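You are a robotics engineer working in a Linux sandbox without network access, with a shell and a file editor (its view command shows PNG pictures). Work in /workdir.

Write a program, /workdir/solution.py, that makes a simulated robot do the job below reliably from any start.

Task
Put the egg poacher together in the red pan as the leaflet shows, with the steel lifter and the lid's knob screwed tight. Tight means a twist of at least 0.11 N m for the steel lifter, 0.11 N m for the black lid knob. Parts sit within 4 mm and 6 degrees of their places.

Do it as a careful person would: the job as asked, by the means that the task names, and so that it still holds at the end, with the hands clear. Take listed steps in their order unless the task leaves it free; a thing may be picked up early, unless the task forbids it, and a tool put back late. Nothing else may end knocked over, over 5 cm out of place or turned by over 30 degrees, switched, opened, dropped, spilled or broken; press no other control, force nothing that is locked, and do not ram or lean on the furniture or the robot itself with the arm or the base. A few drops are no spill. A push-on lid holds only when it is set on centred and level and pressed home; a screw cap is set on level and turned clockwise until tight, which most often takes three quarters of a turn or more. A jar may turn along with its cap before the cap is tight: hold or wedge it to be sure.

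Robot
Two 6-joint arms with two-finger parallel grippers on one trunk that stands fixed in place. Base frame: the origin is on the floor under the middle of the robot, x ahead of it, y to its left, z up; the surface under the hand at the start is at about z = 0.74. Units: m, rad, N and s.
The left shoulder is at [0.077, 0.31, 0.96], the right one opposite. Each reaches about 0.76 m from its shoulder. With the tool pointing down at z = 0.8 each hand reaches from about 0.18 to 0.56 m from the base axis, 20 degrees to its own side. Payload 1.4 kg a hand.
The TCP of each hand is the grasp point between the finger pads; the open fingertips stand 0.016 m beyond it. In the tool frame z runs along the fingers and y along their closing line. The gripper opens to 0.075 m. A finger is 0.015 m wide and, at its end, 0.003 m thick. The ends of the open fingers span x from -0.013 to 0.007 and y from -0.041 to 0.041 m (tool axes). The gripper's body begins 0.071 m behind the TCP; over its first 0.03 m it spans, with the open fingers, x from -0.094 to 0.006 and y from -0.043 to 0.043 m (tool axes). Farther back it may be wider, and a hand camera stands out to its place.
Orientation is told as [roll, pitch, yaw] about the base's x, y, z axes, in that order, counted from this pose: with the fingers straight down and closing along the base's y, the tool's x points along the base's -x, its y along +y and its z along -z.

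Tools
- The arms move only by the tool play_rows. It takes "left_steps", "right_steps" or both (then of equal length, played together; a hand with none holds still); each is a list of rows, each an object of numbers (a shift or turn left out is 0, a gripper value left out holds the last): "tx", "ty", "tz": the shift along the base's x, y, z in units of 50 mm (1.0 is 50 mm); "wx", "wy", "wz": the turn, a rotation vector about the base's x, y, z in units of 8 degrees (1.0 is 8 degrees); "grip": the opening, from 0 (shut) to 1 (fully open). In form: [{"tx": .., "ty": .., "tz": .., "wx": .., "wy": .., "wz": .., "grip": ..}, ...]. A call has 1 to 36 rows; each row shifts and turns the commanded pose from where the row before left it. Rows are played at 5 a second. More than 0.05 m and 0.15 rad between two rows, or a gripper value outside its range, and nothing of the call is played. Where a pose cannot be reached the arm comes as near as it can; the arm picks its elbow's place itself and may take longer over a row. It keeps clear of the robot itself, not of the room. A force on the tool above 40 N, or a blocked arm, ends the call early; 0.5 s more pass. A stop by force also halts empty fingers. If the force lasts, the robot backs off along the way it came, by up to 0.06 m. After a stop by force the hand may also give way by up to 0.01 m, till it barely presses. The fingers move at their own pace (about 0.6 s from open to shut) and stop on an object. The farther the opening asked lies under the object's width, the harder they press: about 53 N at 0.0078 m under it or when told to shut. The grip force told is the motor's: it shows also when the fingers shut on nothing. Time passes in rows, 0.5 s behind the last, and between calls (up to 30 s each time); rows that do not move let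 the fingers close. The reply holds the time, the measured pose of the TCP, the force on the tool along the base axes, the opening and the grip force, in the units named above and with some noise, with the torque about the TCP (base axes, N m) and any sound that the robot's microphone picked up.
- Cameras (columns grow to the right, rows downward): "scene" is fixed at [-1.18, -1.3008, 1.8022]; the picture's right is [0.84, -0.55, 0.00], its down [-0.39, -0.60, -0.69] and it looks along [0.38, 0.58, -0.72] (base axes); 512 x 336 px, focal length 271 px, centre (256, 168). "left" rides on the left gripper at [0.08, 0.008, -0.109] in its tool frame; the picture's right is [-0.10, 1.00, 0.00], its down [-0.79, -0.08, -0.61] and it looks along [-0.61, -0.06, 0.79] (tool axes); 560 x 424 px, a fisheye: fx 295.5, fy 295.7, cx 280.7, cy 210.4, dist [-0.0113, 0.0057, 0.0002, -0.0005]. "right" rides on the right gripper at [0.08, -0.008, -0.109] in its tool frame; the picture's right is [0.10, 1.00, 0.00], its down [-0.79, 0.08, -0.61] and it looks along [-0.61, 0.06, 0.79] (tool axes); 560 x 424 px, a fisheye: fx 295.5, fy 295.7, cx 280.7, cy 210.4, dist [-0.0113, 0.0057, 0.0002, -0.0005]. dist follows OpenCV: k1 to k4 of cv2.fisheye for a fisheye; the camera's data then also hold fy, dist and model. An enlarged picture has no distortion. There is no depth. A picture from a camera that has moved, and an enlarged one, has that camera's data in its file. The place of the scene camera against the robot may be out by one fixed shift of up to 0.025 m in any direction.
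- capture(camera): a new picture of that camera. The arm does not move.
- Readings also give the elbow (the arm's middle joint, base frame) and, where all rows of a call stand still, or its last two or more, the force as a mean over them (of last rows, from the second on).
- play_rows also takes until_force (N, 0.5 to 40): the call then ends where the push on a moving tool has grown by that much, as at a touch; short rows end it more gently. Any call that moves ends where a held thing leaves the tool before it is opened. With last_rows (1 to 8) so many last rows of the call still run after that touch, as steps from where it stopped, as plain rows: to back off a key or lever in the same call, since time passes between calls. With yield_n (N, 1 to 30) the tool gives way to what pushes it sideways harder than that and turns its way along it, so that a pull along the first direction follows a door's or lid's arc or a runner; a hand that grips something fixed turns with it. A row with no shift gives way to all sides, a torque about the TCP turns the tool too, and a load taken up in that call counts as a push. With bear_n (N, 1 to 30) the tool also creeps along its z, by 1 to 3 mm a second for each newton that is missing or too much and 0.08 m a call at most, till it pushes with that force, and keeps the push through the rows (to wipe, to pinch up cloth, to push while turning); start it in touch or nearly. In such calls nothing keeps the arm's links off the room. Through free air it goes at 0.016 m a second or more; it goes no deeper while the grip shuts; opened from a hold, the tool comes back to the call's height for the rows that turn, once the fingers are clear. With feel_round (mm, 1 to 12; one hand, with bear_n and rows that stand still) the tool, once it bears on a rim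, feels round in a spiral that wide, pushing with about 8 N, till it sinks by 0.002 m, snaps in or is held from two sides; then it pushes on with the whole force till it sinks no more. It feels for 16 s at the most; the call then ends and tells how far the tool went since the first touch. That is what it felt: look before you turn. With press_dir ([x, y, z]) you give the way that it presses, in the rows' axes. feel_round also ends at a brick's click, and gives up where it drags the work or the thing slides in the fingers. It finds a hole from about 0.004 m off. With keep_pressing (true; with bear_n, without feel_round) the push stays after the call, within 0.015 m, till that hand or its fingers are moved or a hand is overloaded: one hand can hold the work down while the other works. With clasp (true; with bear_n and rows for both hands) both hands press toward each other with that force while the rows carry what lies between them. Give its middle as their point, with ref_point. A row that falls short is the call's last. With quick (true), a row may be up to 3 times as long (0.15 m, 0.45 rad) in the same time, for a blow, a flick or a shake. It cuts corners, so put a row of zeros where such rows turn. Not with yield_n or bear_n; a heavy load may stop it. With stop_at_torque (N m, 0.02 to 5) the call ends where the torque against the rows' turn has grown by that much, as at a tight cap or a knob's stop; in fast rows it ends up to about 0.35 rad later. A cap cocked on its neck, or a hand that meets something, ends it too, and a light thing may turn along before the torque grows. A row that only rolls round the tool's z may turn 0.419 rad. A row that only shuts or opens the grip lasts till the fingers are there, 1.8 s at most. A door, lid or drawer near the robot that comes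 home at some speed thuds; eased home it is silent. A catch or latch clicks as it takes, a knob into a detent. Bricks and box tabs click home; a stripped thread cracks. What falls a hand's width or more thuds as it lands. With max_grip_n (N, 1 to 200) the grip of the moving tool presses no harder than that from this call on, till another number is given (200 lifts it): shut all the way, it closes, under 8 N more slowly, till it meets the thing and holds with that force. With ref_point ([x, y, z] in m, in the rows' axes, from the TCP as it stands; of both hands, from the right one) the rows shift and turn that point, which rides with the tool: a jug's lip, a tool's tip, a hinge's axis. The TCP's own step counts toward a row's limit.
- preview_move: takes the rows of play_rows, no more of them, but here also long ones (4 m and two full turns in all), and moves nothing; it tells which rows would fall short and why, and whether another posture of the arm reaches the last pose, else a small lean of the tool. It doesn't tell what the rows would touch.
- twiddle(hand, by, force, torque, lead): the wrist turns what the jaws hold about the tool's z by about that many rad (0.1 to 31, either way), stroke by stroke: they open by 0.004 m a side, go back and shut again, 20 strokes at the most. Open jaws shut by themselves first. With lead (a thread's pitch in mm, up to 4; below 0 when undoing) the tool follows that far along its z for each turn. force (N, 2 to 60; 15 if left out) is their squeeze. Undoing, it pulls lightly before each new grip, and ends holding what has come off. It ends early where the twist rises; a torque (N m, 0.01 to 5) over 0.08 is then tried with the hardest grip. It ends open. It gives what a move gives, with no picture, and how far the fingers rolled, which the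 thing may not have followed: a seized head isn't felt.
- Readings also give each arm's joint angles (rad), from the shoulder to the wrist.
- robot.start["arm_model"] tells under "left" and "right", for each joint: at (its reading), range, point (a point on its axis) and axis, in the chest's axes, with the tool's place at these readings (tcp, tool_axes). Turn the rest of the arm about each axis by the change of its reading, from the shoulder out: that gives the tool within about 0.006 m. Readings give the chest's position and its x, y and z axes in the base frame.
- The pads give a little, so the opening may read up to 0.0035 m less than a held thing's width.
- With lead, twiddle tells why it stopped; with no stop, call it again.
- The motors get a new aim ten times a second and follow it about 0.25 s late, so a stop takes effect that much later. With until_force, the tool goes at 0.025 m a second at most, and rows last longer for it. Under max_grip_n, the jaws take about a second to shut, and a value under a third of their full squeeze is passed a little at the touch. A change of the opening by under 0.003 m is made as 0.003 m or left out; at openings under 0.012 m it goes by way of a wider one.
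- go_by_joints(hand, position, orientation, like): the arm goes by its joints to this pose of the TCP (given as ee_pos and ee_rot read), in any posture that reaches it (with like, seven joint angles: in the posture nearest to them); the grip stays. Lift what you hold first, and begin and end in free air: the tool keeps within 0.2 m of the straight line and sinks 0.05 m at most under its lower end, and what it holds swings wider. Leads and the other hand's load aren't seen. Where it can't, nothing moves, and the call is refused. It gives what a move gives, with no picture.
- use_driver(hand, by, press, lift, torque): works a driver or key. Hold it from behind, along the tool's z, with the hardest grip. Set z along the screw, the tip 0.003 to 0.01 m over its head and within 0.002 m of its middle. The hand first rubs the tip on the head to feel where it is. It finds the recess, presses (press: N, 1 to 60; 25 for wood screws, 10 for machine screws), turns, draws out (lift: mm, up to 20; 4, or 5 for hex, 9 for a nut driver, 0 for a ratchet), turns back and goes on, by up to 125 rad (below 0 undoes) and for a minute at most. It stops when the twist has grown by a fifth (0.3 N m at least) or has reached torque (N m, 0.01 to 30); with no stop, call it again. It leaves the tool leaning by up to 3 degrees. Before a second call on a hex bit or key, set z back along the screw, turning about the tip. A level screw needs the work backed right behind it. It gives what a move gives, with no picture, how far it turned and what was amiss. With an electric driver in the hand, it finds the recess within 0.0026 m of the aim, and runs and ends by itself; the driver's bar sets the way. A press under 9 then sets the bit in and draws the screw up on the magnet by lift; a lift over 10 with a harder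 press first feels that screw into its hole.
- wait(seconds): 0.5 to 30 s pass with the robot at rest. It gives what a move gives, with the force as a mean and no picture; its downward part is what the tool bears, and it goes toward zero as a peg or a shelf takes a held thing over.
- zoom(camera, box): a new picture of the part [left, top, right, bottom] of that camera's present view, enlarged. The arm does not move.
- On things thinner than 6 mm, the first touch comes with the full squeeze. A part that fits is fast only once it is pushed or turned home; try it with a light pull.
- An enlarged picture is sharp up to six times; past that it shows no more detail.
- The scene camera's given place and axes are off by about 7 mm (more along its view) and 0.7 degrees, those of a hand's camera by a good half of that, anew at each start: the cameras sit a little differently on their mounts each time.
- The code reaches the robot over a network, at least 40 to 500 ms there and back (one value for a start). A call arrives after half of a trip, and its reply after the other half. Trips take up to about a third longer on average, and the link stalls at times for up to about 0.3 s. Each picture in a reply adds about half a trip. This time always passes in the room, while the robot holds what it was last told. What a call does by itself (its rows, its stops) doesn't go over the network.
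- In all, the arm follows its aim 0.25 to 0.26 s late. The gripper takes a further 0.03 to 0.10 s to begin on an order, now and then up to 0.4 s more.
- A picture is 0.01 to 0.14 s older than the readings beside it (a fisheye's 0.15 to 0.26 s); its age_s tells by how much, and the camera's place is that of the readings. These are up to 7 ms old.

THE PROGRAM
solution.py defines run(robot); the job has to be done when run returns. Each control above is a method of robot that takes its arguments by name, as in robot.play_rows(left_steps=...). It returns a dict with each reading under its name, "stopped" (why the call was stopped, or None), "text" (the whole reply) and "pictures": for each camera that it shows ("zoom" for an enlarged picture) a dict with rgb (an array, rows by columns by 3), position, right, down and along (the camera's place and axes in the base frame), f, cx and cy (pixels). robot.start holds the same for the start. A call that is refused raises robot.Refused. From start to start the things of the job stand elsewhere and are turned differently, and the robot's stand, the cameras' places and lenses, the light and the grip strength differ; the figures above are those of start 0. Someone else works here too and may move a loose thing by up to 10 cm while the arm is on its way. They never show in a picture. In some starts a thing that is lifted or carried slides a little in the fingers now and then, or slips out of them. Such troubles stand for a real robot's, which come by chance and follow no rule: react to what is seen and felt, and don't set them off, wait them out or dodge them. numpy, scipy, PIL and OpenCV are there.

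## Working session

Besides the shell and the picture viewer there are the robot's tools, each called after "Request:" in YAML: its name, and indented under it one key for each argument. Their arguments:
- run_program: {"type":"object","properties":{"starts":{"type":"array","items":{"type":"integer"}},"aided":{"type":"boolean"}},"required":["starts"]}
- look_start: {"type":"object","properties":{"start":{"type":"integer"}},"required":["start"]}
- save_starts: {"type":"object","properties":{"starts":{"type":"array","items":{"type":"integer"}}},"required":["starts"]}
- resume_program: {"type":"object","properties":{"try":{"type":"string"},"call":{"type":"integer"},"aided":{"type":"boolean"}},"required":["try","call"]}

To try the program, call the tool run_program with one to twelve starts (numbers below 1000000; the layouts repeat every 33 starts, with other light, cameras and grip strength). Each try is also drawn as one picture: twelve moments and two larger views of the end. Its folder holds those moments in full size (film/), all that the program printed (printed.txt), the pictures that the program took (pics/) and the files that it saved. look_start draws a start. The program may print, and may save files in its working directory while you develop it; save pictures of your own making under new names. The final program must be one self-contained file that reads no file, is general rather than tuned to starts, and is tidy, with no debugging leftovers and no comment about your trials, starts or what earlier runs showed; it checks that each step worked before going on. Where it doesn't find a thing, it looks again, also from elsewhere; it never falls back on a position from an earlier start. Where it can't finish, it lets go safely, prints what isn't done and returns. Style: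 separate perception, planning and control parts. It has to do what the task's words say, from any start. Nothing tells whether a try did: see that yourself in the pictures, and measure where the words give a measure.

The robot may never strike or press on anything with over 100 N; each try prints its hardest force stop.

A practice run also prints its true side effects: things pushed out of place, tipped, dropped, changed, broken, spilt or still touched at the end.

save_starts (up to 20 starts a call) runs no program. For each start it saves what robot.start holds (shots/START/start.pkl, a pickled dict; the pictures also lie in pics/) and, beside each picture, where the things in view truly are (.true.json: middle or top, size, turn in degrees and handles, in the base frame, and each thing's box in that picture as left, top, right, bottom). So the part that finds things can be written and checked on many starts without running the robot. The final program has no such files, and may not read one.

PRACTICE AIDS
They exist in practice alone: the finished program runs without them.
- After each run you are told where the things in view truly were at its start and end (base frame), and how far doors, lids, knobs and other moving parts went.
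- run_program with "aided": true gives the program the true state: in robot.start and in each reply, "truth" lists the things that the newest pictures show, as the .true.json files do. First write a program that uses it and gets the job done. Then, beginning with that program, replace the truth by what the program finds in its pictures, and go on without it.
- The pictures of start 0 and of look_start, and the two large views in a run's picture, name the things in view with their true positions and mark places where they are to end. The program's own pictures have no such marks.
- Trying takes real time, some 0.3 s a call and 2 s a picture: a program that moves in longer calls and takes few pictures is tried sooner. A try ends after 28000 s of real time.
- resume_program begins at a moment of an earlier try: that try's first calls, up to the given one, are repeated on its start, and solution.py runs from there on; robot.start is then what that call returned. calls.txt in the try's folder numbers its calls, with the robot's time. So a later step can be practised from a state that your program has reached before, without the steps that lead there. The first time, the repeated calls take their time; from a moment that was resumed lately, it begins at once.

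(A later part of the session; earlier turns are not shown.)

View /workdir/v/a.png

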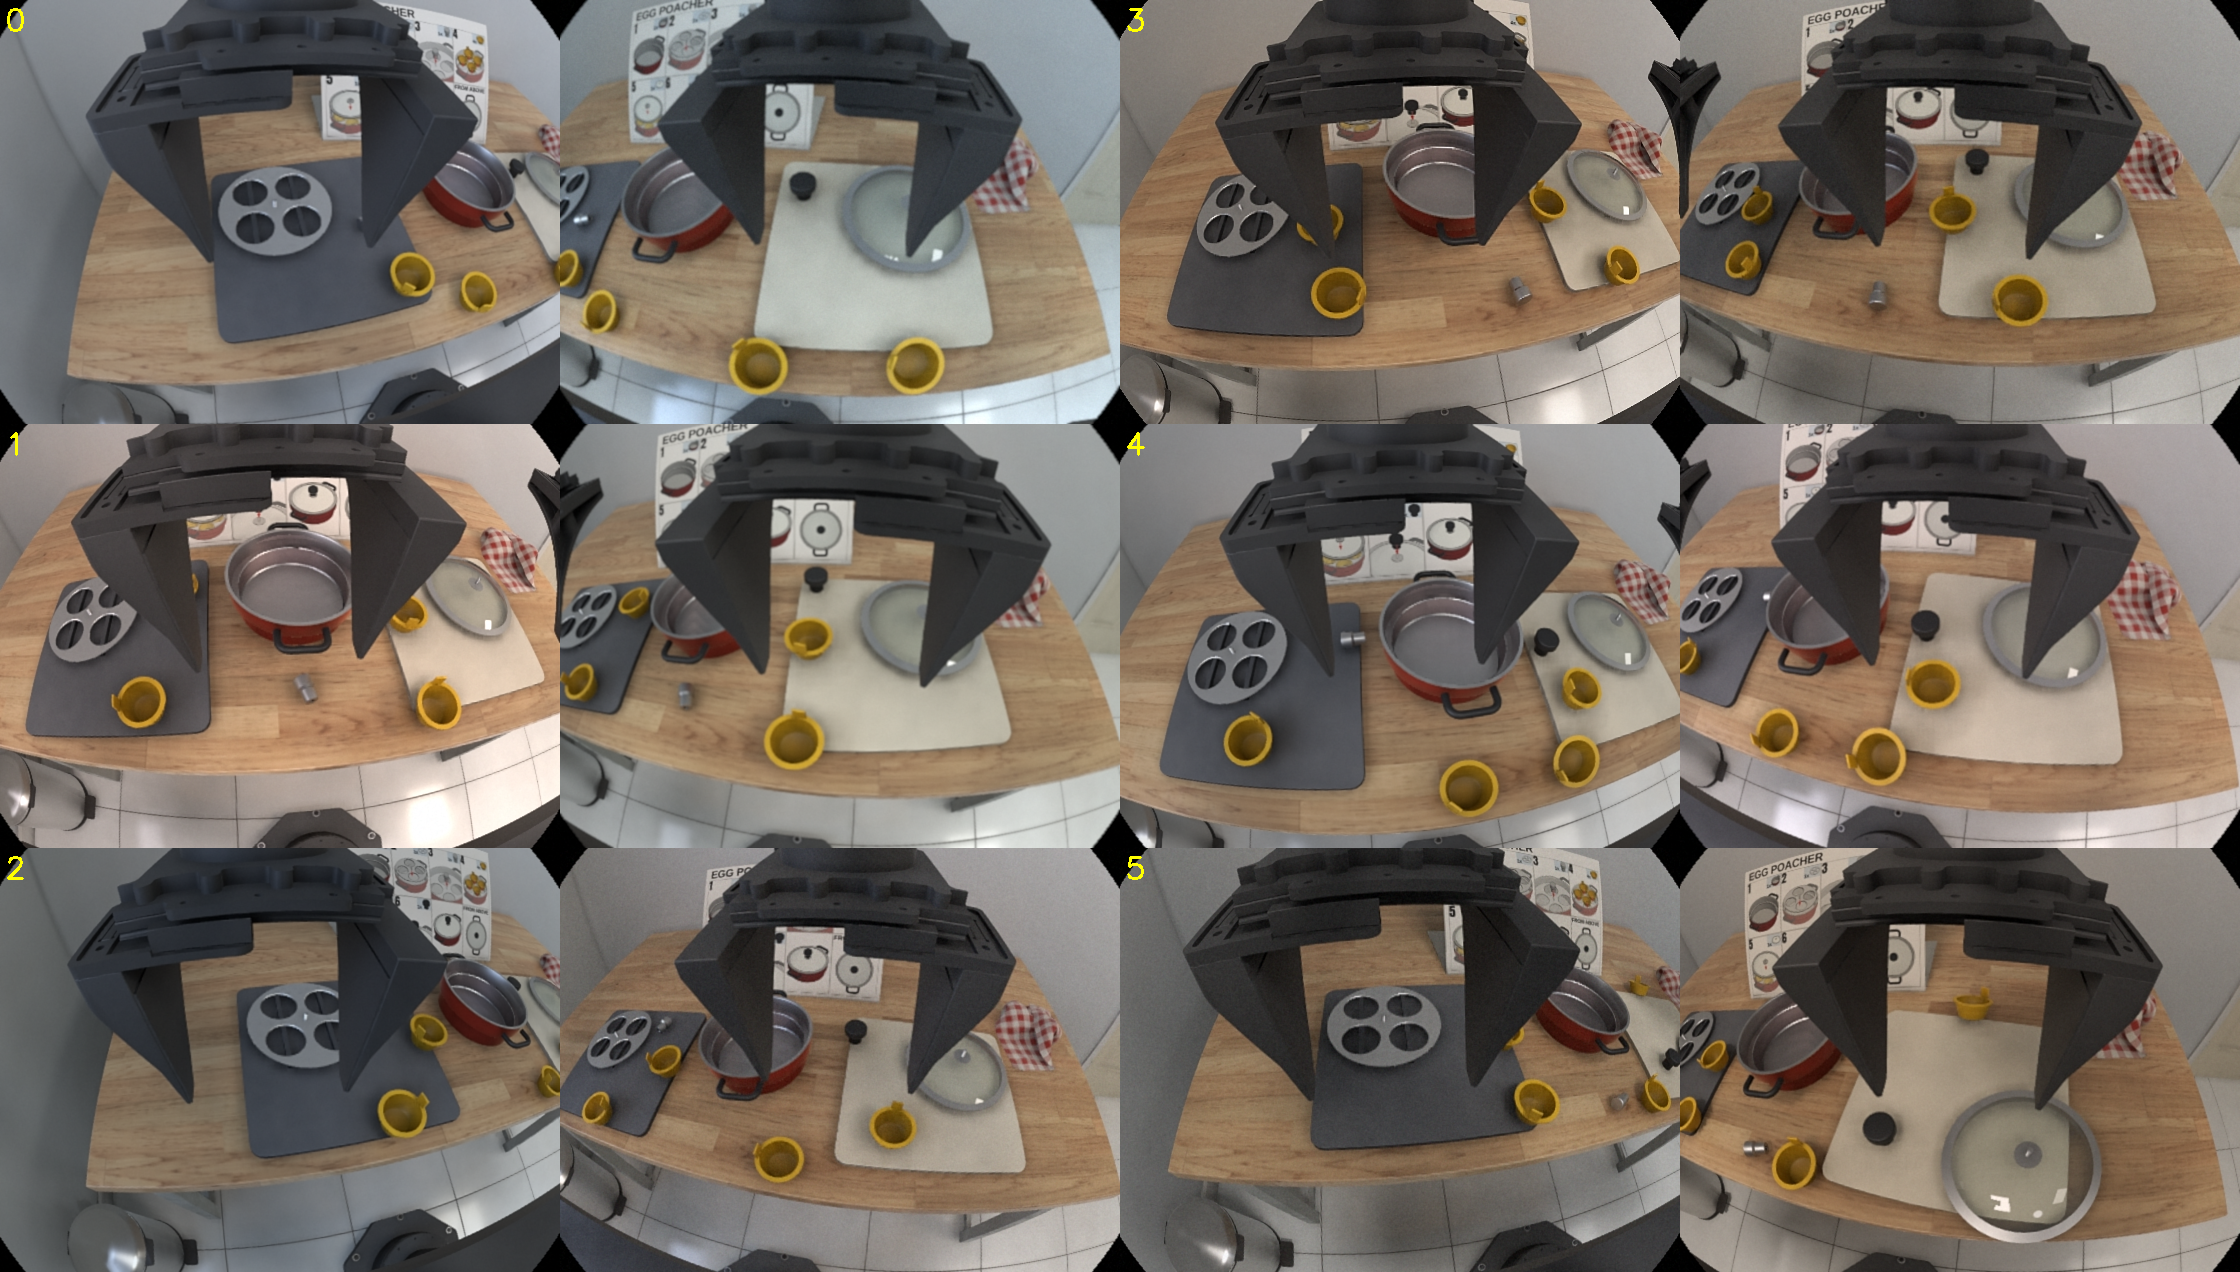

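```bash
cd /workdir; cat > solution.py <<'E'
import numpy as np, cv2
from scipy.spatial.transform import Rotation as Rot
R0=np.diag([-1.,1,-1])
def pose(r,h):
    return np.array(r[h+'_ee_pos']), Rot.from_euler('xyz',r[h+'_ee_rot']).as_matrix()
class A:
    def __init__(s,robot,h):
        s.r=robot;s.h=h; s.p,s.R=pose(robot.start,h)
    def go(s,p,eul,grip=None,**k):
        R=Rot.from_euler('xyz',eul,degrees=True).as_matrix()
        d=np.array(p)-s.p; w=Rot.from_matrix(R@s.R.T).as_rotvec()
        n=int(max(1,np.ceil(np.linalg.norm(d)/0.03),np.ceil(np.linalg.norm(w)/0.12)))
        row=dict(zip(['tx','ty','tz'],d/n/0.05)); row.update(zip(['wx','wy','wz'],w/n/np.radians(8)))
        row={a:float(b) for a,b in row.items()}
        if grip is not None: row['grip']=grip
        r=s.r.play_rows(**{s.h+'_steps':[row]*n+[{}]*2},**k)
        s.p,s.R=np.array(p),R
        print(p,eul,r['text'],list(r['pictures']))
        return r
def run(robot):
    a=A(robot,'right'); b=A(robot,'left')
    r=a.go([0.45,0.0,1.0],[0,-25,0])
    r=robot.capture(camera='right'); print(r['text'])
    r=a.go([0.5,0.05,1.05],[0,-50,0])
    r=robot.capture(camera='right')
    r=robot.zoom(camera='right',box=[140,0,420,212]); print(r['text'], {k:v for k,v in r['pictures']['zoom'].items() if k!='rgb'}, r['pictures']['zoom']['rgb'].shape)
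    r=a.go([0.55,0.08,1.05],[0,-50,0])
    r=robot.capture(camera='right')
    r=robot.zoom(camera='right',box=[140,0,420,212])
    r=robot.zoom(camera='right',box=[100,0,460,272])
E
```

```text
(no output)
```

Request:
run_program:
  starts: [0]
  aided: true

```text
start 0: the program ran to its end; ended at 6 s after 9 calls; force stops 0; side effects: none; picture: runs/003_start0/film.png
truly, at the start (base frame, m): red poacher pan middle [0.484, 0.09, 0.774], turned -90.0 degrees; cup plate middle [0.485, 0.445, 0.767], turned -88.0 degrees; poaching cup middle [0.33, 0.277, 0.773], turned 139.0 degrees; poaching cup middle [0.282, 0.173, 0.763], turned 163.0 degrees; poaching cup middle [0.267, -0.24, 0.767], turned 77.0 degrees; poaching cup middle [0.26, -0.07, 0.763], turned 46.0 degrees; glass lid middle [0.485, -0.251, 0.773], turned -90.0 degrees; steel lifter middle [0.433, 0.306, 0.762], turned 102.0 degrees; black lid knob middle [0.514, -0.095, 0.767], turned 46.0 degrees; cream draining board middle [0.439, -0.205, 0.745], turned -90.0 degrees; grey draining board middle [0.44, 0.395, 0.749], turned -88.0 degrees
truly, at the end (base frame, m): red poacher pan middle [0.484, 0.09, 0.774], turned -90.0 degrees; cup plate middle [0.485, 0.445, 0.767], turned -88.0 degrees; poaching cup middle [0.33, 0.277, 0.773], turned 139.0 degrees; poaching cup middle [0.282, 0.173, 0.763], turned 163.0 degrees; poaching cup middle [0.267, -0.24, 0.767], turned 77.0 degrees; poaching cup middle [0.26, -0.07, 0.763], turned 46.0 degrees; glass lid middle [0.485, -0.251, 0.773], turned -90.0 degrees; steel lifter middle [0.433, 0.306, 0.762], turned 102.0 degrees; black lid knob middle [0.514, -0.095, 0.767], turned 46.0 degrees; leaflet middle [0.739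, 0.111, 0.873], turned -95.0 degrees; grey draining board middle [0.44, 0.395, 0.749], turned -88.0 degrees; cream draining board middle [0.439, -0.205, 0.745], turned -90.0 degrees
]
right_mean force: [-1.21, -1.1, -0.87]
right_moment: [0.02, 0.04, 0.03]
right_grip_width: 0.0751
right_grip_force: 0.1
right_joint angles: [0.695, 0.817, 0.0, 0.586, 1.391, 1.847, 0.646]
right_elbow: [0.223, -0.164, 1.141]
right joints allow a turn about the tool's z of: [1.396, -2.793]
chest position: [-0.0, 0.0001, 0.9601]
chest axes: [[1.0, 0.0, 0.0], [0.0, 1.0, 0.0], [0.0, 0.0, 1.0]] []
taken
[0.5, 0.05, 1.05] [0, -50, 0] time: 4.3
left_ee_pos: [0.2682, 0.4512, 1.0088]
left_ee_rot: [0.012, -0.003, 0.003]
left_ft_force: [0.7, 0.0, -0.6]
left_mean force: [-0.43, 0.22, -0.52]
left_moment: [0.04, 0.01, 0.0]
left_grip_width: 0.0751
left_grip_force: 0.1
left_joint angles: [-0.536, 0.08, 0.0, 1.628, 1.424, 1.58, -0.532]
left_elbow: [0.095, 0.3211, 1.2229]
right_ee_pos: [0.4998, 0.0501, 1.0523]
right_ee_rot: [0.01, -0.869, -0.013]
right_ft_force: [-0.6, -0.1, -0.1]
right_mean force: [-0.59, -0.5, -0.55]
right_moment: [0.02, 0.0, -0.04]
right_grip_width: 0.0751
right_grip_force: 0.1
right_joint angles: [0.798, 0.833, 0.0, 0.515, 1.101, 2.149, 0.592]
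right_elbow: [0.21, -0.1461, 1.1378]
right joints allow a turn about the tool's z of: [1.396, -0.175]
chest position: [-0.0, 0.0001, 0.9601]
chest axes: [[1.0, 0.0, 0.0], [0.0, 1.0, 0.0], [0.0, 0.0, 1.0]] []
1.47 times; it has an f, cx and cy of its own {'position': array([0.3646, 0.0423, 1.0611]), 'right': array([-0.058,  0.996, -0.068]), 'down': array([0.0402, 0.0704, 0.9967]), 'along': array([ 0.9975,  0.0551, -0.0441]), 'f': 435.5, 'cx': 281.5, 'cy': 489.0, 'age_s': 0.184} (560, 560, 3)
[0.55, 0.08, 1.05] [0, -50, 0] time: 5.3
left_ee_pos: [0.2681, 0.4513, 1.0088]
left_ee_rot: [0.012, -0.003, 0.003]
left_ft_force: [-0.8, 0.9, -0.6]
left_moment: [0.0, 0.01, 0.0]
left_grip_width: 0.0751
left_grip_force: 0.2
left_joint angles: [-0.536, 0.08, 0.0, 1.628, 1.424, 1.58, -0.532]
left_elbow: [0.095, 0.3211, 1.2229]
right_ee_pos: [0.5058, 0.055, 1.0464]
right_ee_rot: [-0.005, -0.866, 0.002]
right_ft_force: [-0.6, -0.6, 0.9]
right_moment: [-0.01, 0.01, 0.04]
right_grip_width: 0.0751
right_grip_force: 0.1
right_joint angles: [0.796, 0.948, 0.0, 0.318, 1.189, 2.15, 0.585]
right_elbow: [0.2238, -0.132, 1.1141]
right hand out of reach, approached as far as the arm can: row 1 (row 1: the arm can't take that pose from this posture; short by 0.022 m and 0.0 rad)
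right joints allow a turn about the tool's z of: [1.396, 0.0]
chest position: [-0.0, 0.0001, 0.9601]
chest axes: [[1.0, 0.0, 0.0], [0.0, 1.0, 0.0], [0.0, 0.0, 1.0]] []
```

```bash
cd /workdir; ls -R runs/003_start0; cat runs/003_start0/calls.txt; head -40 runs/003_start0/printed.txt
```

```text
runs/003_start0:
calls.txt
film
film.png
pics
printed.txt
solution.py

runs/003_start0/film:
00_0s.png
01_0s.png
02_0s.png
03_5s.png
04_5s.png
05_5s.png
06_5s.png
07_5s.png
08_5s.png
09_6s.png
10_6s.png
11_6s.png

runs/003_start0/pics:
000_left.json
000_left.png
000_right.json
000_right.png
000_scene.json
000_scene.png
002_right.json
002_right.png
004_right.json
004_right.png
005_zoom.json
005_zoom.png
008_right.json
008_right.png
009_zoom.json
009_zoom.png
010_zoom.json
010_zoom.png
1 2.4 s play_rows
2 2.5 s capture
3 4.3 s play_rows
4 4.4 s capture
5 4.5 s zoom
6 5.3 s play_rows
7 5.4 s capture
8 5.5 s zoom
9 5.7 s zoom
[0.45, 0.0, 1.0] [0, -25, 0] time: 2.4
left_ee_pos: [0.2682, 0.4512, 1.0088]
left_ee_rot: [0.012, -0.003, 0.003]
left_ft_force: [0.1, -0.1, 0.2]
left_mean force: [-0.02, 0.08, -0.01]
left_moment: [0.0, 0.01, 0.04]
left_grip_width: 0.0751
left_grip_force: 0.1
left_joint angles: [-0.536, 0.08, 0.0, 1.628, 1.424, 1.58, -0.532]
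left_elbow: [0.095, 0.3211, 1.2229]
right_ee_pos: [0.4511, 0.0006, 1.0017]
right_ee_rot: [0.0, -0.438, 0.0]
right_ft_force: [-1.7, -1.1, -0.2]
right_mean force: [-1.21, -1.1, -0.87]
right_moment: [0.02, 0.04, 0.03]
right_grip_width: 0.0751
right_grip_force: 0.1
right_joint angles: [0.695, 0.817, 0.0, 0.586, 1.391, 1.847, 0.646]
right_elbow: [0.223, -0.164, 1.141]
right joints allow a turn about the tool's z of: [1.396, -2.793]
chest position: [-0.0, 0.0001, 0.9601]
chest axes: [[1.0, 0.0, 0.0], [0.0, 1.0, 0.0], [0.0, 0.0, 1.0]] []
taken
[0.5, 0.05, 1.05] [0, -50, 0] time: 4.3
left_ee_pos: [0.2682, 0.4512, 1.0088]
left_ee_rot: [0.012, -0.003, 0.003]
left_ft_force: [0.7, 0.0, -0.6]
left_mean force: [-0.43, 0.22, -0.52]
left_moment: [0.04, 0.01, 0.0]
left_grip_width: 0.0751
left_grip_force: 0.1
left_joint angles: [-0.536, 0.08, 0.0, 1.628, 1.424, 1.58, -0.532]
left_elbow: [0.095, 0.3211, 1.2229]
right_ee_pos: [0.4998, 0.0501, 1.0523]
right_ee_rot: [0.01, -0.869, -0.013]
right_ft_force: [-0.6, -0.1, -0.1]
right_mean force: [-0.59, -0.5, -0.55]
right_moment: [0.02, 0.0, -0.04]
right_grip_width: 0.0751
right_grip_force: 0.1
```

View /workdir/runs/003_start0/film.png

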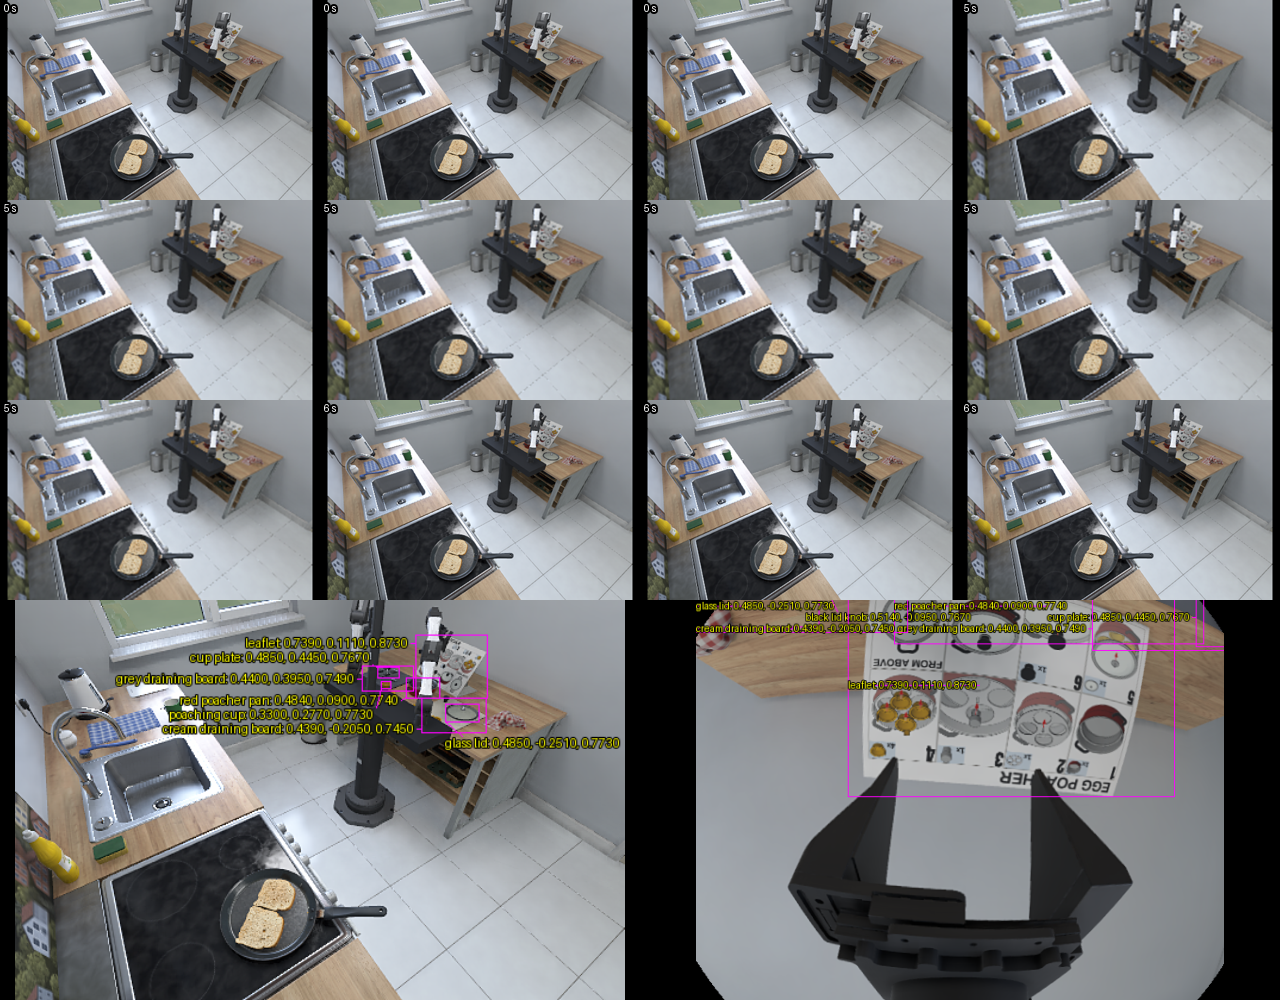

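```bash
cd /workdir; cat > dev.py <<'E'
import numpy as np, cv2
from scipy.spatial.transform import Rotation as Rot
R0=np.diag([-1.,1,-1])
def pose(r,h):
    return np.array(r[h+'_ee_pos']), Rot.from_euler('xyz',r[h+'_ee_rot']).as_matrix()
def project(pic,P):
    d=np.atleast_2d(P)-pic['position']
    x,y,z=d@pic['right'],d@pic['down'],d@pic['along']
    if pic.get('model')=='fisheye':
        r=np.hypot(x,y);t=np.arctan2(r,z);k=pic['dist']
        td=t*(1+k[0]*t**2+k[1]*t**4+k[2]*t**6+k[3]*t**8)
        return np.stack([pic['cx']+pic['f']*td*x/r,pic['cy']+pic['fy']*td*y/r],1)
    return np.stack([pic['cx']+pic['f']*x/z,pic['cy']+pic['f']*y/z],1)
class A:
    def __init__(s,robot,h):
        s.r=robot;s.h=h; s.p,s.R=pose(robot.start,h)
    def go(s,p,eul,grip=None,**k):
        R=Rot.from_euler('xyz',eul,degrees=True).as_matrix()
        d=np.array(p)-s.p; w=Rot.from_matrix(R@s.R.T).as_rotvec()
        n=int(max(1,np.ceil(np.linalg.norm(d)/0.03),np.ceil(np.linalg.norm(w)/0.12)))
        row=dict(zip(['tx','ty','tz'],d/n/0.05)); row.update(zip(['wx','wy','wz'],w/n/np.radians(8)))
        row={a:float(b) for a,b in row.items()}
        if grip is not None: row['grip']=grip
        r=s.r.play_rows(**{s.h+'_steps':[row]*n+[{}]*2},**k)
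        s.p,s.R=np.array(p),R
        print(p,eul,r[s.h+'_ee_pos'],np.degrees(r[s.h+'_ee_rot']).round(1),r['stopped'],[l for l in r['text'].split('\n') if 'reach' in l])
        return r
    def cap(s):
        s.pic=s.r.capture(camera=s.h)['pictures'][s.h]; return s.pic
    def zoom(s,P,rad):
        u,v=project(s.pic,P)[0]; h=rad/np.linalg.norm(np.array(P)-s.pic['position'])*295
        box=[int(max(0,u-h)),int(max(0,v-h)),int(min(560,u+h)),int(min(424,v+h))]
        r=s.r.zoom(camera=s.h,box=box); print(box,r['text'],r['pictures']['zoom']['rgb'].shape)
        return r['pictures']['zoom']
E
cat dev.py > solution.py; cat >> solution.py <<'E'
def run(robot):
    a=A(robot,'right'); b=A(robot,'left')
    r=a.go([0.48,0.06,1.05],[0,-32,0])
    a.cap(); 
    a.zoom([0.739,0.111,0.873],0.18)
    for y in (0.2,0.11,0.02):
        for z,x in ((0.93,0.75),(0.81,0.72)):
            a.zoom([x,y,z],0.085)
    r=a.go([0.43,0.07,0.93],[0,0,0]); a.cap(); a.zoom([0.484,0.09,0.79],0.13)
    r=a.go([0.48,-0.095,0.86],[0,0,0]); a.cap(); a.zoom([0.514,-0.095,0.767],0.04)
    r=a.go([0.48,-0.25,0.9],[0,0,0]); a.cap(); a.zoom([0.485,-0.251,0.773],0.11);a.zoom([0.485,-0.251,0.785],0.03)
    r=a.go([0.3,-0.24,0.86],[0,0,0]); a.cap(); a.zoom([0.267,-0.24,0.767],0.05)
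    r=b.go([0.48,0.445,0.9],[0,0,0]); b.cap(); b.zoom([0.485,0.445,0.767],0.1); b.zoom([0.485,0.445,0.767],0.03)
    r=b.go([0.43,0.306,0.84],[0,0,0]); b.cap(); b.zoom([0.433,0.306,0.762],0.03)
    r=b.go([0.40,0.38,0.84],[0,0,-50]); b.cap(); b.zoom([0.433,0.306,0.762],0.03)
    r=b.go([0.44,0.26,0.84],[0,0,60]); b.cap(); b.zoom([0.433,0.306,0.762],0.03)
    r=b.go([0.3,0.277,0.86],[0,0,0]); b.cap(); b.zoom([0.33,0.277,0.773],0.05)
E
```

```text
(no output)
```

Request:
run_program:
  starts: [0]
  aided: true

```text
start 0: the program ran to its end; ended at 28 s after 38 calls; force stops 0; side effects: none; picture: runs/004_start0/film.png
truly, at the start (base frame, m): red poacher pan middle [0.484, 0.09, 0.774], turned -90.0 degrees; cup plate middle [0.485, 0.445, 0.767], turned -88.0 degrees; poaching cup middle [0.33, 0.277, 0.773], turned 139.0 degrees; poaching cup middle [0.282, 0.173, 0.763], turned 163.0 degrees; poaching cup middle [0.267, -0.24, 0.767], turned 77.0 degrees; poaching cup middle [0.26, -0.07, 0.763], turned 46.0 degrees; glass lid middle [0.485, -0.251, 0.773], turned -90.0 degrees; steel lifter middle [0.433, 0.306, 0.762], turned 102.0 degrees; black lid knob middle [0.514, -0.095, 0.767], turned 46.0 degrees; cream draining board middle [0.439, -0.205, 0.745], turned -90.0 degrees; grey draining board middle [0.44, 0.395, 0.749], turned -88.0 degrees
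truly, at the end (base frame, m): red poacher pan middle [0.484, 0.09, 0.774], turned -90.0 degrees; cup plate middle [0.485, 0.445, 0.767], turned -88.0 degrees; poaching cup middle [0.33, 0.277, 0.773], turned 139.0 degrees; poaching cup middle [0.282, 0.173, 0.763], turned 163.0 degrees; poaching cup middle [0.267, -0.24, 0.767], turned 77.0 degrees; poaching cup middle [0.26, -0.07, 0.763], turned 46.0 degrees; glass lid middle [0.485, -0.251, 0.773], turned -90.0 degrees; steel lifter middle [0.433, 0.306, 0.762], turned 102.0 degrees; black lid knob middle [0.514, -0.095, 0.767], turned 46.0 degrees; grey draining board middle [0.44, 0.395, 0.749], turned -88.0 degrees; cream draining board middle [0.439, -0.205, 0.745], turned -90.0 degrees; napkin middle [0.627, -0.47, 0.763], its own corners [[0.633, -0.485, 0.741], [0.69, -0.551, 0.745], [0.702, -0.479, 0.771], [0.507, -0.383, 0.743]], 23% lying open
2.8  -0.5] None ['right hand out of reach, approached as far as the arm can: row 7 (row 7: joint 4 at its end (1 is at the shoulder); short by 0.009 m and 0.017 rad)']
[225, 117, 439, 331] 2.23 times; it has an f, cx and cy of its own (560, 560, 3)
[333, 210, 431, 308] 4.67 times; it has an f, cx and cy of its own (560, 560, 3)
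[333, 143, 425, 236] 5.20 times; it has an f, cx and cy of its own (560, 560, 3)
[280, 206, 383, 310] 4.96 times; it has an f, cx and cy of its own (560, 560, 3)
[282, 137, 380, 235] 5.36 times; it has an f, cx and cy of its own (560, 560, 3)
[223, 203, 330, 309] 4.97 times; it has an f, cx and cy of its own (560, 560, 3)
[229, 132, 329, 233] 5.38 times; it has an f, cx and cy of its own (560, 560, 3)
[0.43, 0.07, 0.93] [0, 0, 0] [0.4078, 0.0016, 0.9833] [  1.3 -12.6   0. ] None ['right hand out of reach, approached as far as the arm can: row 2 (row 2: joint 4 at its end (1 is at the shoulder); short by 0.007 m and 0.035 rad)']
[240, 15, 460, 235] 1.84 times; it has an f, cx and cy of its own (560, 560, 3)
[0.48, -0.095, 0.86] [0, 0, 0] [0.4526, -0.1709, 0.9117] [  0.2 -11.   -0.1] None []
[313, 104, 392, 183] 6.19 times; it has an f, cx and cy of its own (560, 560, 3)
[0.48, -0.25, 0.9] [0, 0, 0] [0.4518, -0.3256, 0.9517] [  0.3 -11.   -0.1] None []
[248, 0, 456, 206] 1.86 times; it has an f, cx and cy of its own (560, 560, 3)
[325, 79, 383, 137] 7.07 times; it has an f, cx and cy of its own (560, 560, 3)
[0.3, -0.24, 0.86] [0, 0, 0] [0.2722, -0.3152, 0.9143] [  0.3 -10.9   0. ] None []
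[314, 28, 423, 137] 3.54 times; it has an f, cx and cy of its own (560, 560, 3)
[0.48, 0.445, 0.9] [0, 0, 0] [0.4796, 0.4466, 0.9013] [ 0.1 -0.2  0. ] None []
[165, 1, 394, 230] 1.87 times; it has an f, cx and cy of its own (560, 560, 3)
[245, 81, 314, 150] 7.07 times; it has an f, cx and cy of its own (560, 560, 3)
[0.43, 0.306, 0.84] [0, 0, 0] [0.4306, 0.3063, 0.8373] [-0.2  0.4 -0.1] None []
[238, 98, 325, 185] 5.97 times; it has an f, cx and cy of its own (560, 560, 3)
[0.4, 0.38, 0.84] [0, 0, -50] [0.4011, 0.3791, 0.8384] [ -0.1   0.1 -50. ] None []
[227, 188, 299, 260] 7.07 times; it has an f, cx and cy of its own (560, 560, 3)
[0.44, 0.26, 0.84] [0, 0, 60] [0.4403, 0.2614, 0.8377] [ 0.2  0.2 59.8] None []
[283, 138, 363, 218] 6.65 times; it has an f, cx and cy of its own (560, 560, 3)
[0.3, 0.277, 0.86] [0, 0, 0] [0.3009, 0.2781, 0.8592] [ 0.  -0.1  0.2] None []
[218, 101, 349, 232] 4.00 times; it has an f, cx and cy of its own (560, 560, 3)
```

```bash
cd /workdir; head -3 runs/004_start0/printed.txt; ls runs/004_start0/pics | grep png | tr '\n' ' '; cat > m.py <<'E'
import sys,cv2,numpy as np,glob
# m.py out cols size rot files...
out,cols,size,rot=sys.argv[1],int(sys.argv[2]),int(sys.argv[3]),int(sys.argv[4])
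ims=[]
for f in sys.argv[5:]:
    im=cv2.imread(f)
    if rot: im=im[::-1,::-1]
    s=size/max(im.shape[:2]); im=cv2.resize(im,None,fx=s,fy=s,interpolation=cv2.INTER_AREA if s<1 else cv2.INTER_CUBIC)
    cv2.putText(im,f.split('/')[-1][:-4],(3,14),0,0.5,(0,255,255),1)
    ims.append(im)
H=max(i.shape[0] for i in ims)
ims=[cv2.copyMakeBorder(i,0,H-i.shape[0],0,size-i.shape[1],0) for i in ims]
while len(ims)%cols: ims.append(ims[0]*0)
cv2.imwrite(out,np.vstack([np.hstack(ims[i:i+cols]) for i in range(0,len(ims),cols)]))
E
z=(runs/004_start0/pics/*zoom.png); python3 m.py v/a.png 4 480 1 ${z[@]:0:8}; python3 m.py v/b.png 4 480 1 ${z[@]:8}
```

```text
[0.48, 0.06, 1.05] [0, -32, 0] [0.4277, -0.0014, 1.0254] [  1.5 -22.8  -0.5] None ['right hand out of reach, approached as far as the arm can: row 7 (row 7: joint 4 at its end (1 is at the shoulder); short by 0.009 m and 0.017 rad)']
[225, 117, 439, 331] 2.23 times; it has an f, cx and cy of its own (560, 560, 3)
[333, 210, 431, 308] 4.67 times; it has an f, cx and cy of its own (560, 560, 3)
000_left.png 000_right.png 000_scene.png 002_right.png 003_zoom.png 004_zoom.png 005_zoom.png 006_zoom.png 007_zoom.png 008_zoom.png 009_zoom.png 011_right.png 012_zoom.png 015_right.png 016_zoom.png 018_right.png 019_zoom.png 020_zoom.png 023_right.png 024_zoom.png 026_left.png 027_zoom.png 028_zoom.png 031_left.png 032_zoom.png 034_left.png 035_zoom.png 038_left.png 039_zoom.png 041_left.png 042_zoom.png 
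```

View /workdir/v/a.png

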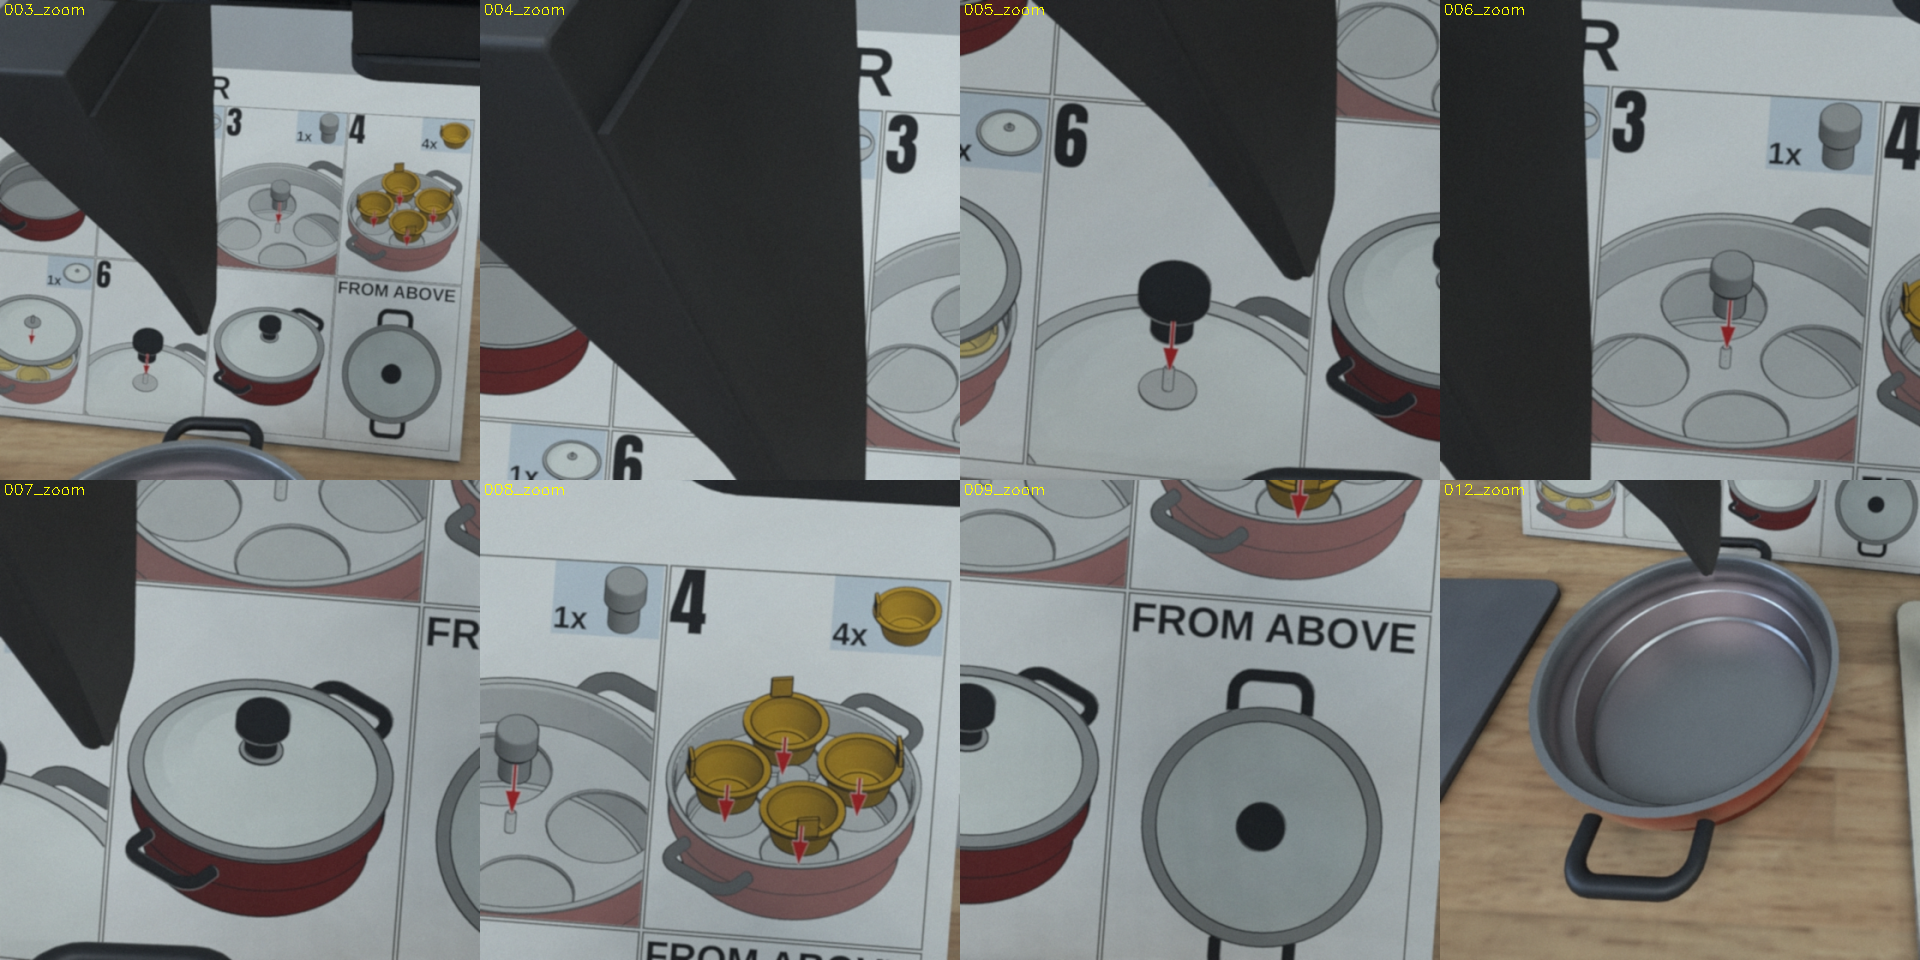

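View /workdir/v/b.png

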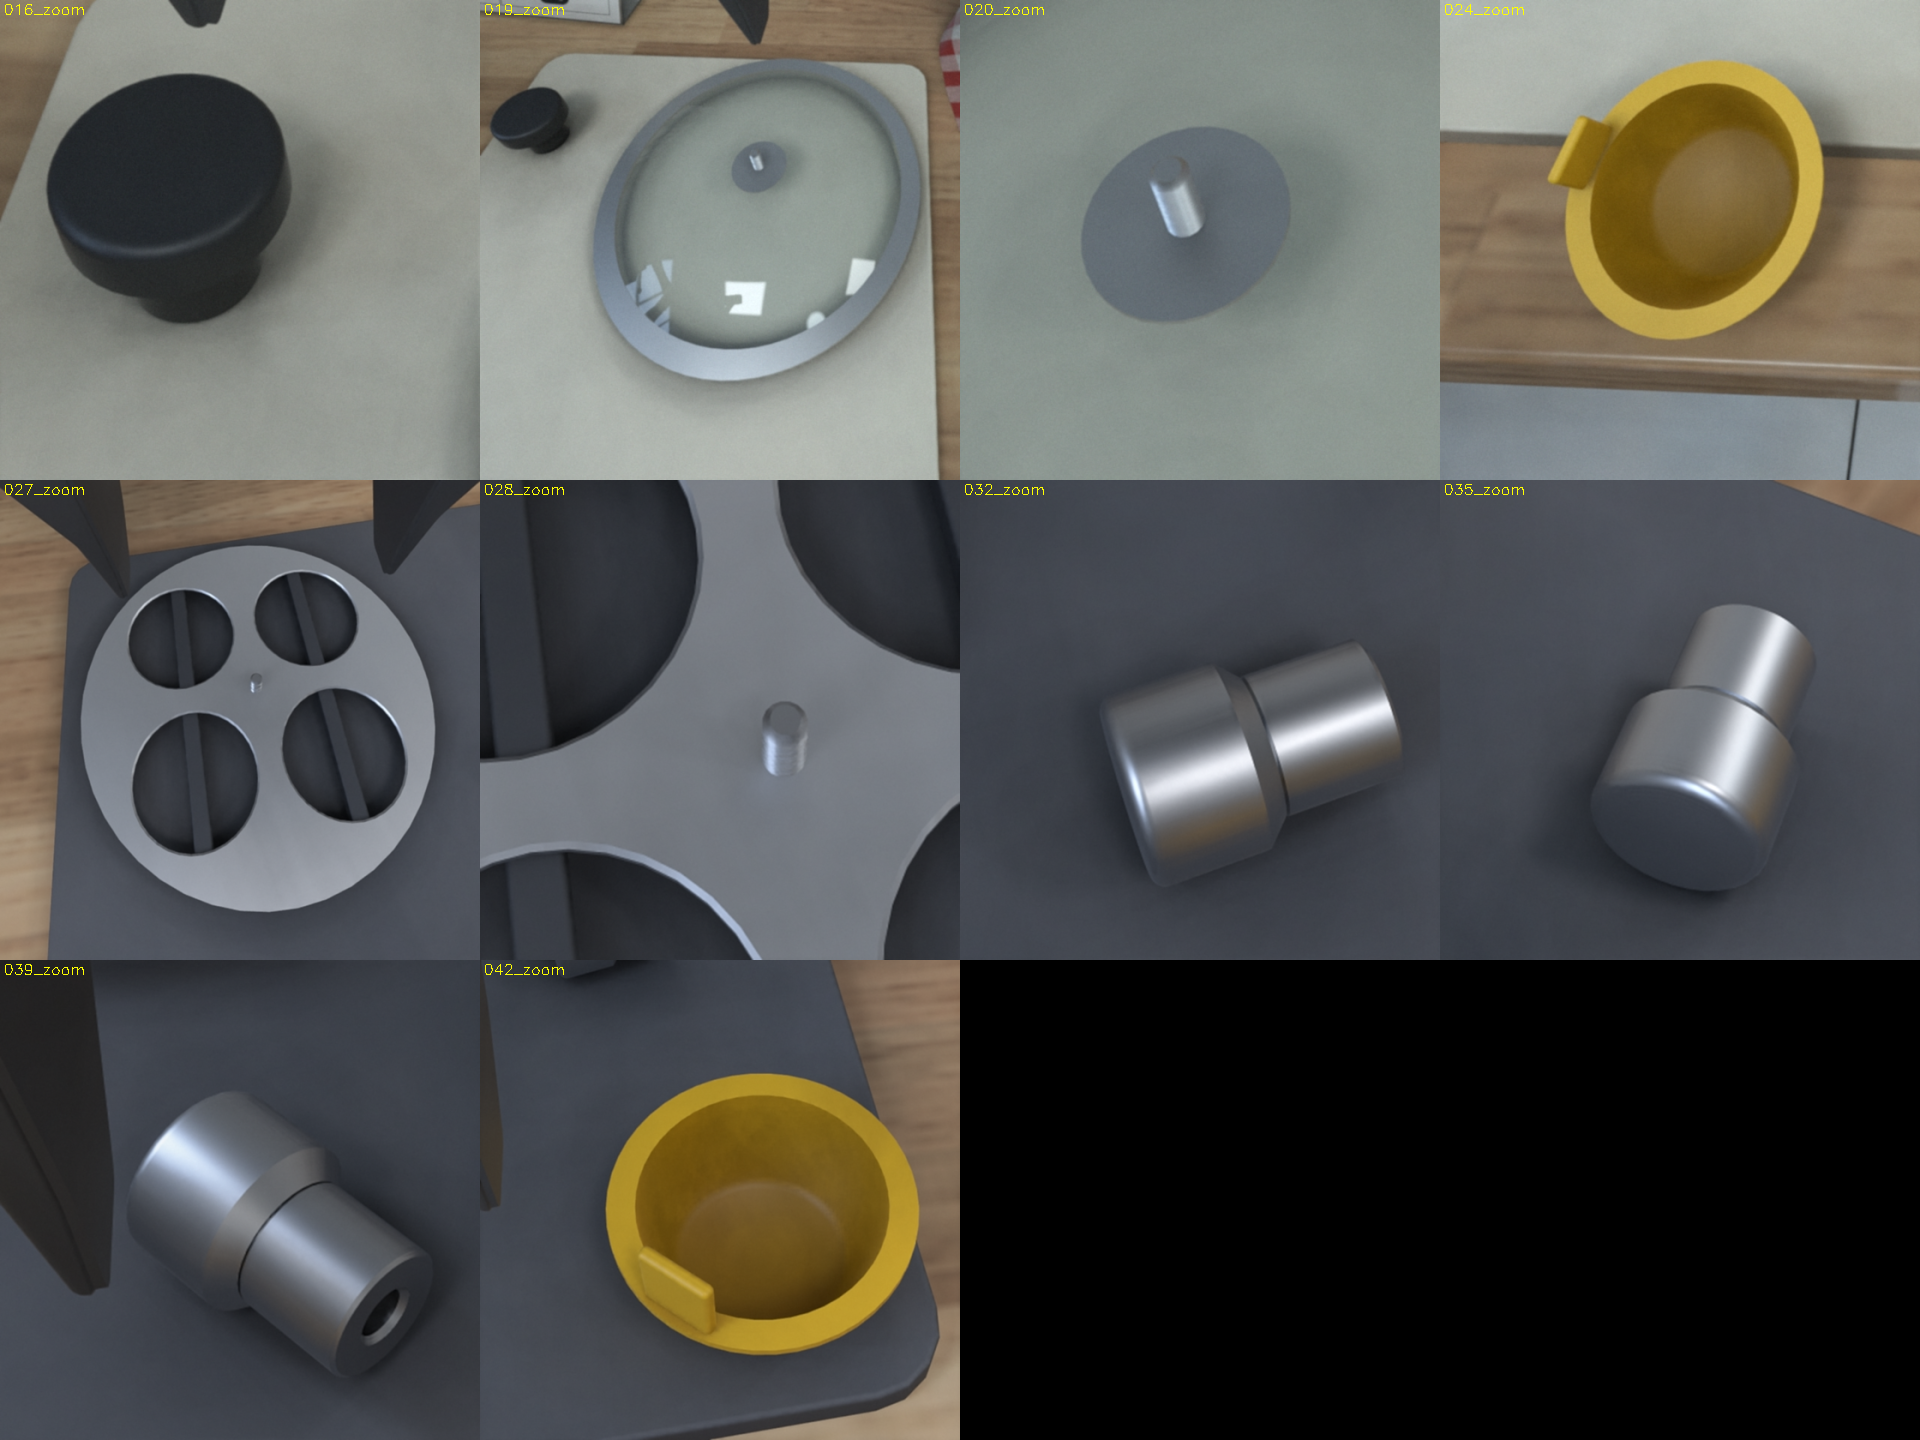

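```bash
cd /workdir; cat > kin0.py <<'E'
import pickle,numpy as np
from scipy.spatial.transform import Rotation as Rot
np.set_printoptions(precision=4,suppress=True,linewidth=150)
def zero(m):
    # bring the model to zero readings
    P=np.array(m['point']);A=np.array(m['axis']);t=np.array(m['tcp']);R=np.array(m['tool_axes']).T
    for j in range(6,-1,-1):
        if j==2: continue
        Q=Rot.from_rotvec(-m['at'][j]*A[j]/np.linalg.norm(A[j])).as_matrix()
        P[j+1:]=(P[j+1:]-P[j])@Q.T+P[j];A[j+1:]=A[j+1:]@Q.T;t=Q@(t-P[j])+P[j];R=Q@R
    return P,A,t,R
for s in (0,1,5):
    st=pickle.load(open(f'shots/{s}/start.pkl','rb'))
    for h in ('left','right'):
        P,A,t,R=zero(st['arm_model'][h])
        if s==0: print(h);print(np.hstack([P,A]));print(R)
        print(t)
        p=st['pictures'][h]; Rt=Rot.from_euler('xyz',st[h+'_ee_rot']).as_matrix()@np.diag([-1.,1,-1])
        print(' cam',Rt.T@(p['position']-st[h+'_ee_pos']),Rt.T@p['right'],Rt.T@p['along'],p['f'],p['fy'],p['cx'],p['cy'],p['dist'])
E
python3 kin0.py
```

```text
left
[[ 0.06    0.3    -0.0409  0.      0.     -1.    ]
 [ 0.08    0.3    -0.     -0.      1.      0.    ]
 [ 0.08    0.3    -0.      0.      0.      0.    ]
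 [ 0.08    0.3     0.264  -0.      1.     -0.    ]
 [ 0.0201  0.3     0.5091 -0.      1.     -0.    ]
 [-0.0194  0.3     0.5831 -1.     -0.0001  0.0001]
 [ 0.0201  0.2647  0.5831 -0.0001  1.      0.    ]]
[[ 1.      0.0002  0.0001]
 [ 0.     -0.     -1.    ]
 [-0.0001  1.     -0.    ]]
[0.0641 0.1337 0.5831]
 cam [ 0.0804  0.0072 -0.1094] [-0.0975  0.9953 -0.0005] [-0.6097 -0.0593  0.7904] 295.5 295.7 280.7 210.4 [-0.0113  0.0057  0.0002 -0.0005]
right
[[ 0.06   -0.3    -0.0409  0.      0.      1.    ]
 [ 0.08   -0.3     0.      0.      1.      0.    ]
 [ 0.08   -0.3     0.      0.      0.      0.    ]
 [ 0.08   -0.3     0.264   0.      1.     -0.    ]
 [ 0.0201 -0.3     0.509   0.      1.     -0.    ]
 [-0.0194 -0.2999  0.583   1.     -0.     -0.0001]
 [ 0.0201 -0.2646  0.5831  0.      1.     -0.0001]]
[[ 1.     -0.0001  0.    ]
 [-0.     -0.0001  1.    ]
 [-0.0001 -1.     -0.0001]]
[ 0.0641 -0.1336  0.583 ]
 cam [ 0.0804 -0.0082 -0.1096] [0.0984 0.9951 0.0011] [-0.609   0.0593  0.7911] 295.5 295.7 280.7 210.4 [-0.0113  0.0057  0.0002 -0.0005]
[0.0641 0.1337 0.5831]
 cam [ 0.0793  0.0073 -0.1094] [-0.0978  0.9952 -0.0016] [-0.6097 -0.0587  0.7904] 295.5 295.7 280.7 210.4 [-0.0113  0.0057  0.0002 -0.0005]
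[ 0.064  -0.1337  0.5829]
 cam [ 0.08   -0.0079 -0.1089] [ 0.0972  0.9952 -0.0014] [-0.61    0.0608  0.7901] 295.5 295.7 280.7 210.4 [-0.0113  0.0057  0.0002 -0.0005]
[0.064  0.1336 0.5829]
 cam [ 0.0812  0.0078 -0.1098] [-0.0989  0.9952  0.    ] [-0.6088 -0.0605  0.791 ] 295.5 295.7 280.7 210.4 [-0.0113  0.0057  0.0002 -0.0005]
[ 0.064  -0.1337  0.5829]
 cam [ 0.0806 -0.0083 -0.109 ] [ 0.0967  0.9953 -0.0011] [-0.6097  0.0601  0.7904] 295.5 295.7 280.7 210.4 [-0.0113  0.0057  0.0002 -0.0005]
```

Request:
look_start:
  start: 14

```text
time: 0.0
left_ee_pos: [0.3015, 0.2553, 0.9796]
left_ee_rot: [0.002, 0.0, 0.001]
left_ft_force: [-1.1, -0.6, -0.3]
left_moment: [0.0, 0.01, -0.01]
left_grip_width: 0.075
left_grip_force: 0.0
left_joint angles: [0.155, 0.065, 0.0, 1.761, 1.316, 1.573, 0.159]
left_elbow: [0.0971, 0.2938, 1.2232]
right_ee_pos: [0.2709, -0.0232, 0.9782]
right_ee_rot: [-0.009, 0.009, 0.002]
right_ft_force: [0.5, 0.1, -0.3]
right_moment: [0.05, 0.01, -0.01]
right_grip_width: 0.075
right_grip_force: 0.1
right_joint angles: [0.827, 0.419, 0.0, 1.325, 1.41, 1.571, 0.826]
right_elbow: [0.1458, -0.2059, 1.201]
chest position: [0.0001, 0.0, 0.9601]
chest axes: [[1.0, 0.0, 0.0], [0.0, 1.0, 0.0], [0.0, 0.0, 1.0]]
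pictures: runs/005_start14/pics/000_scene.png, runs/005_start14/pics/000_right.png, runs/005_start14/pics/000_left.png
```

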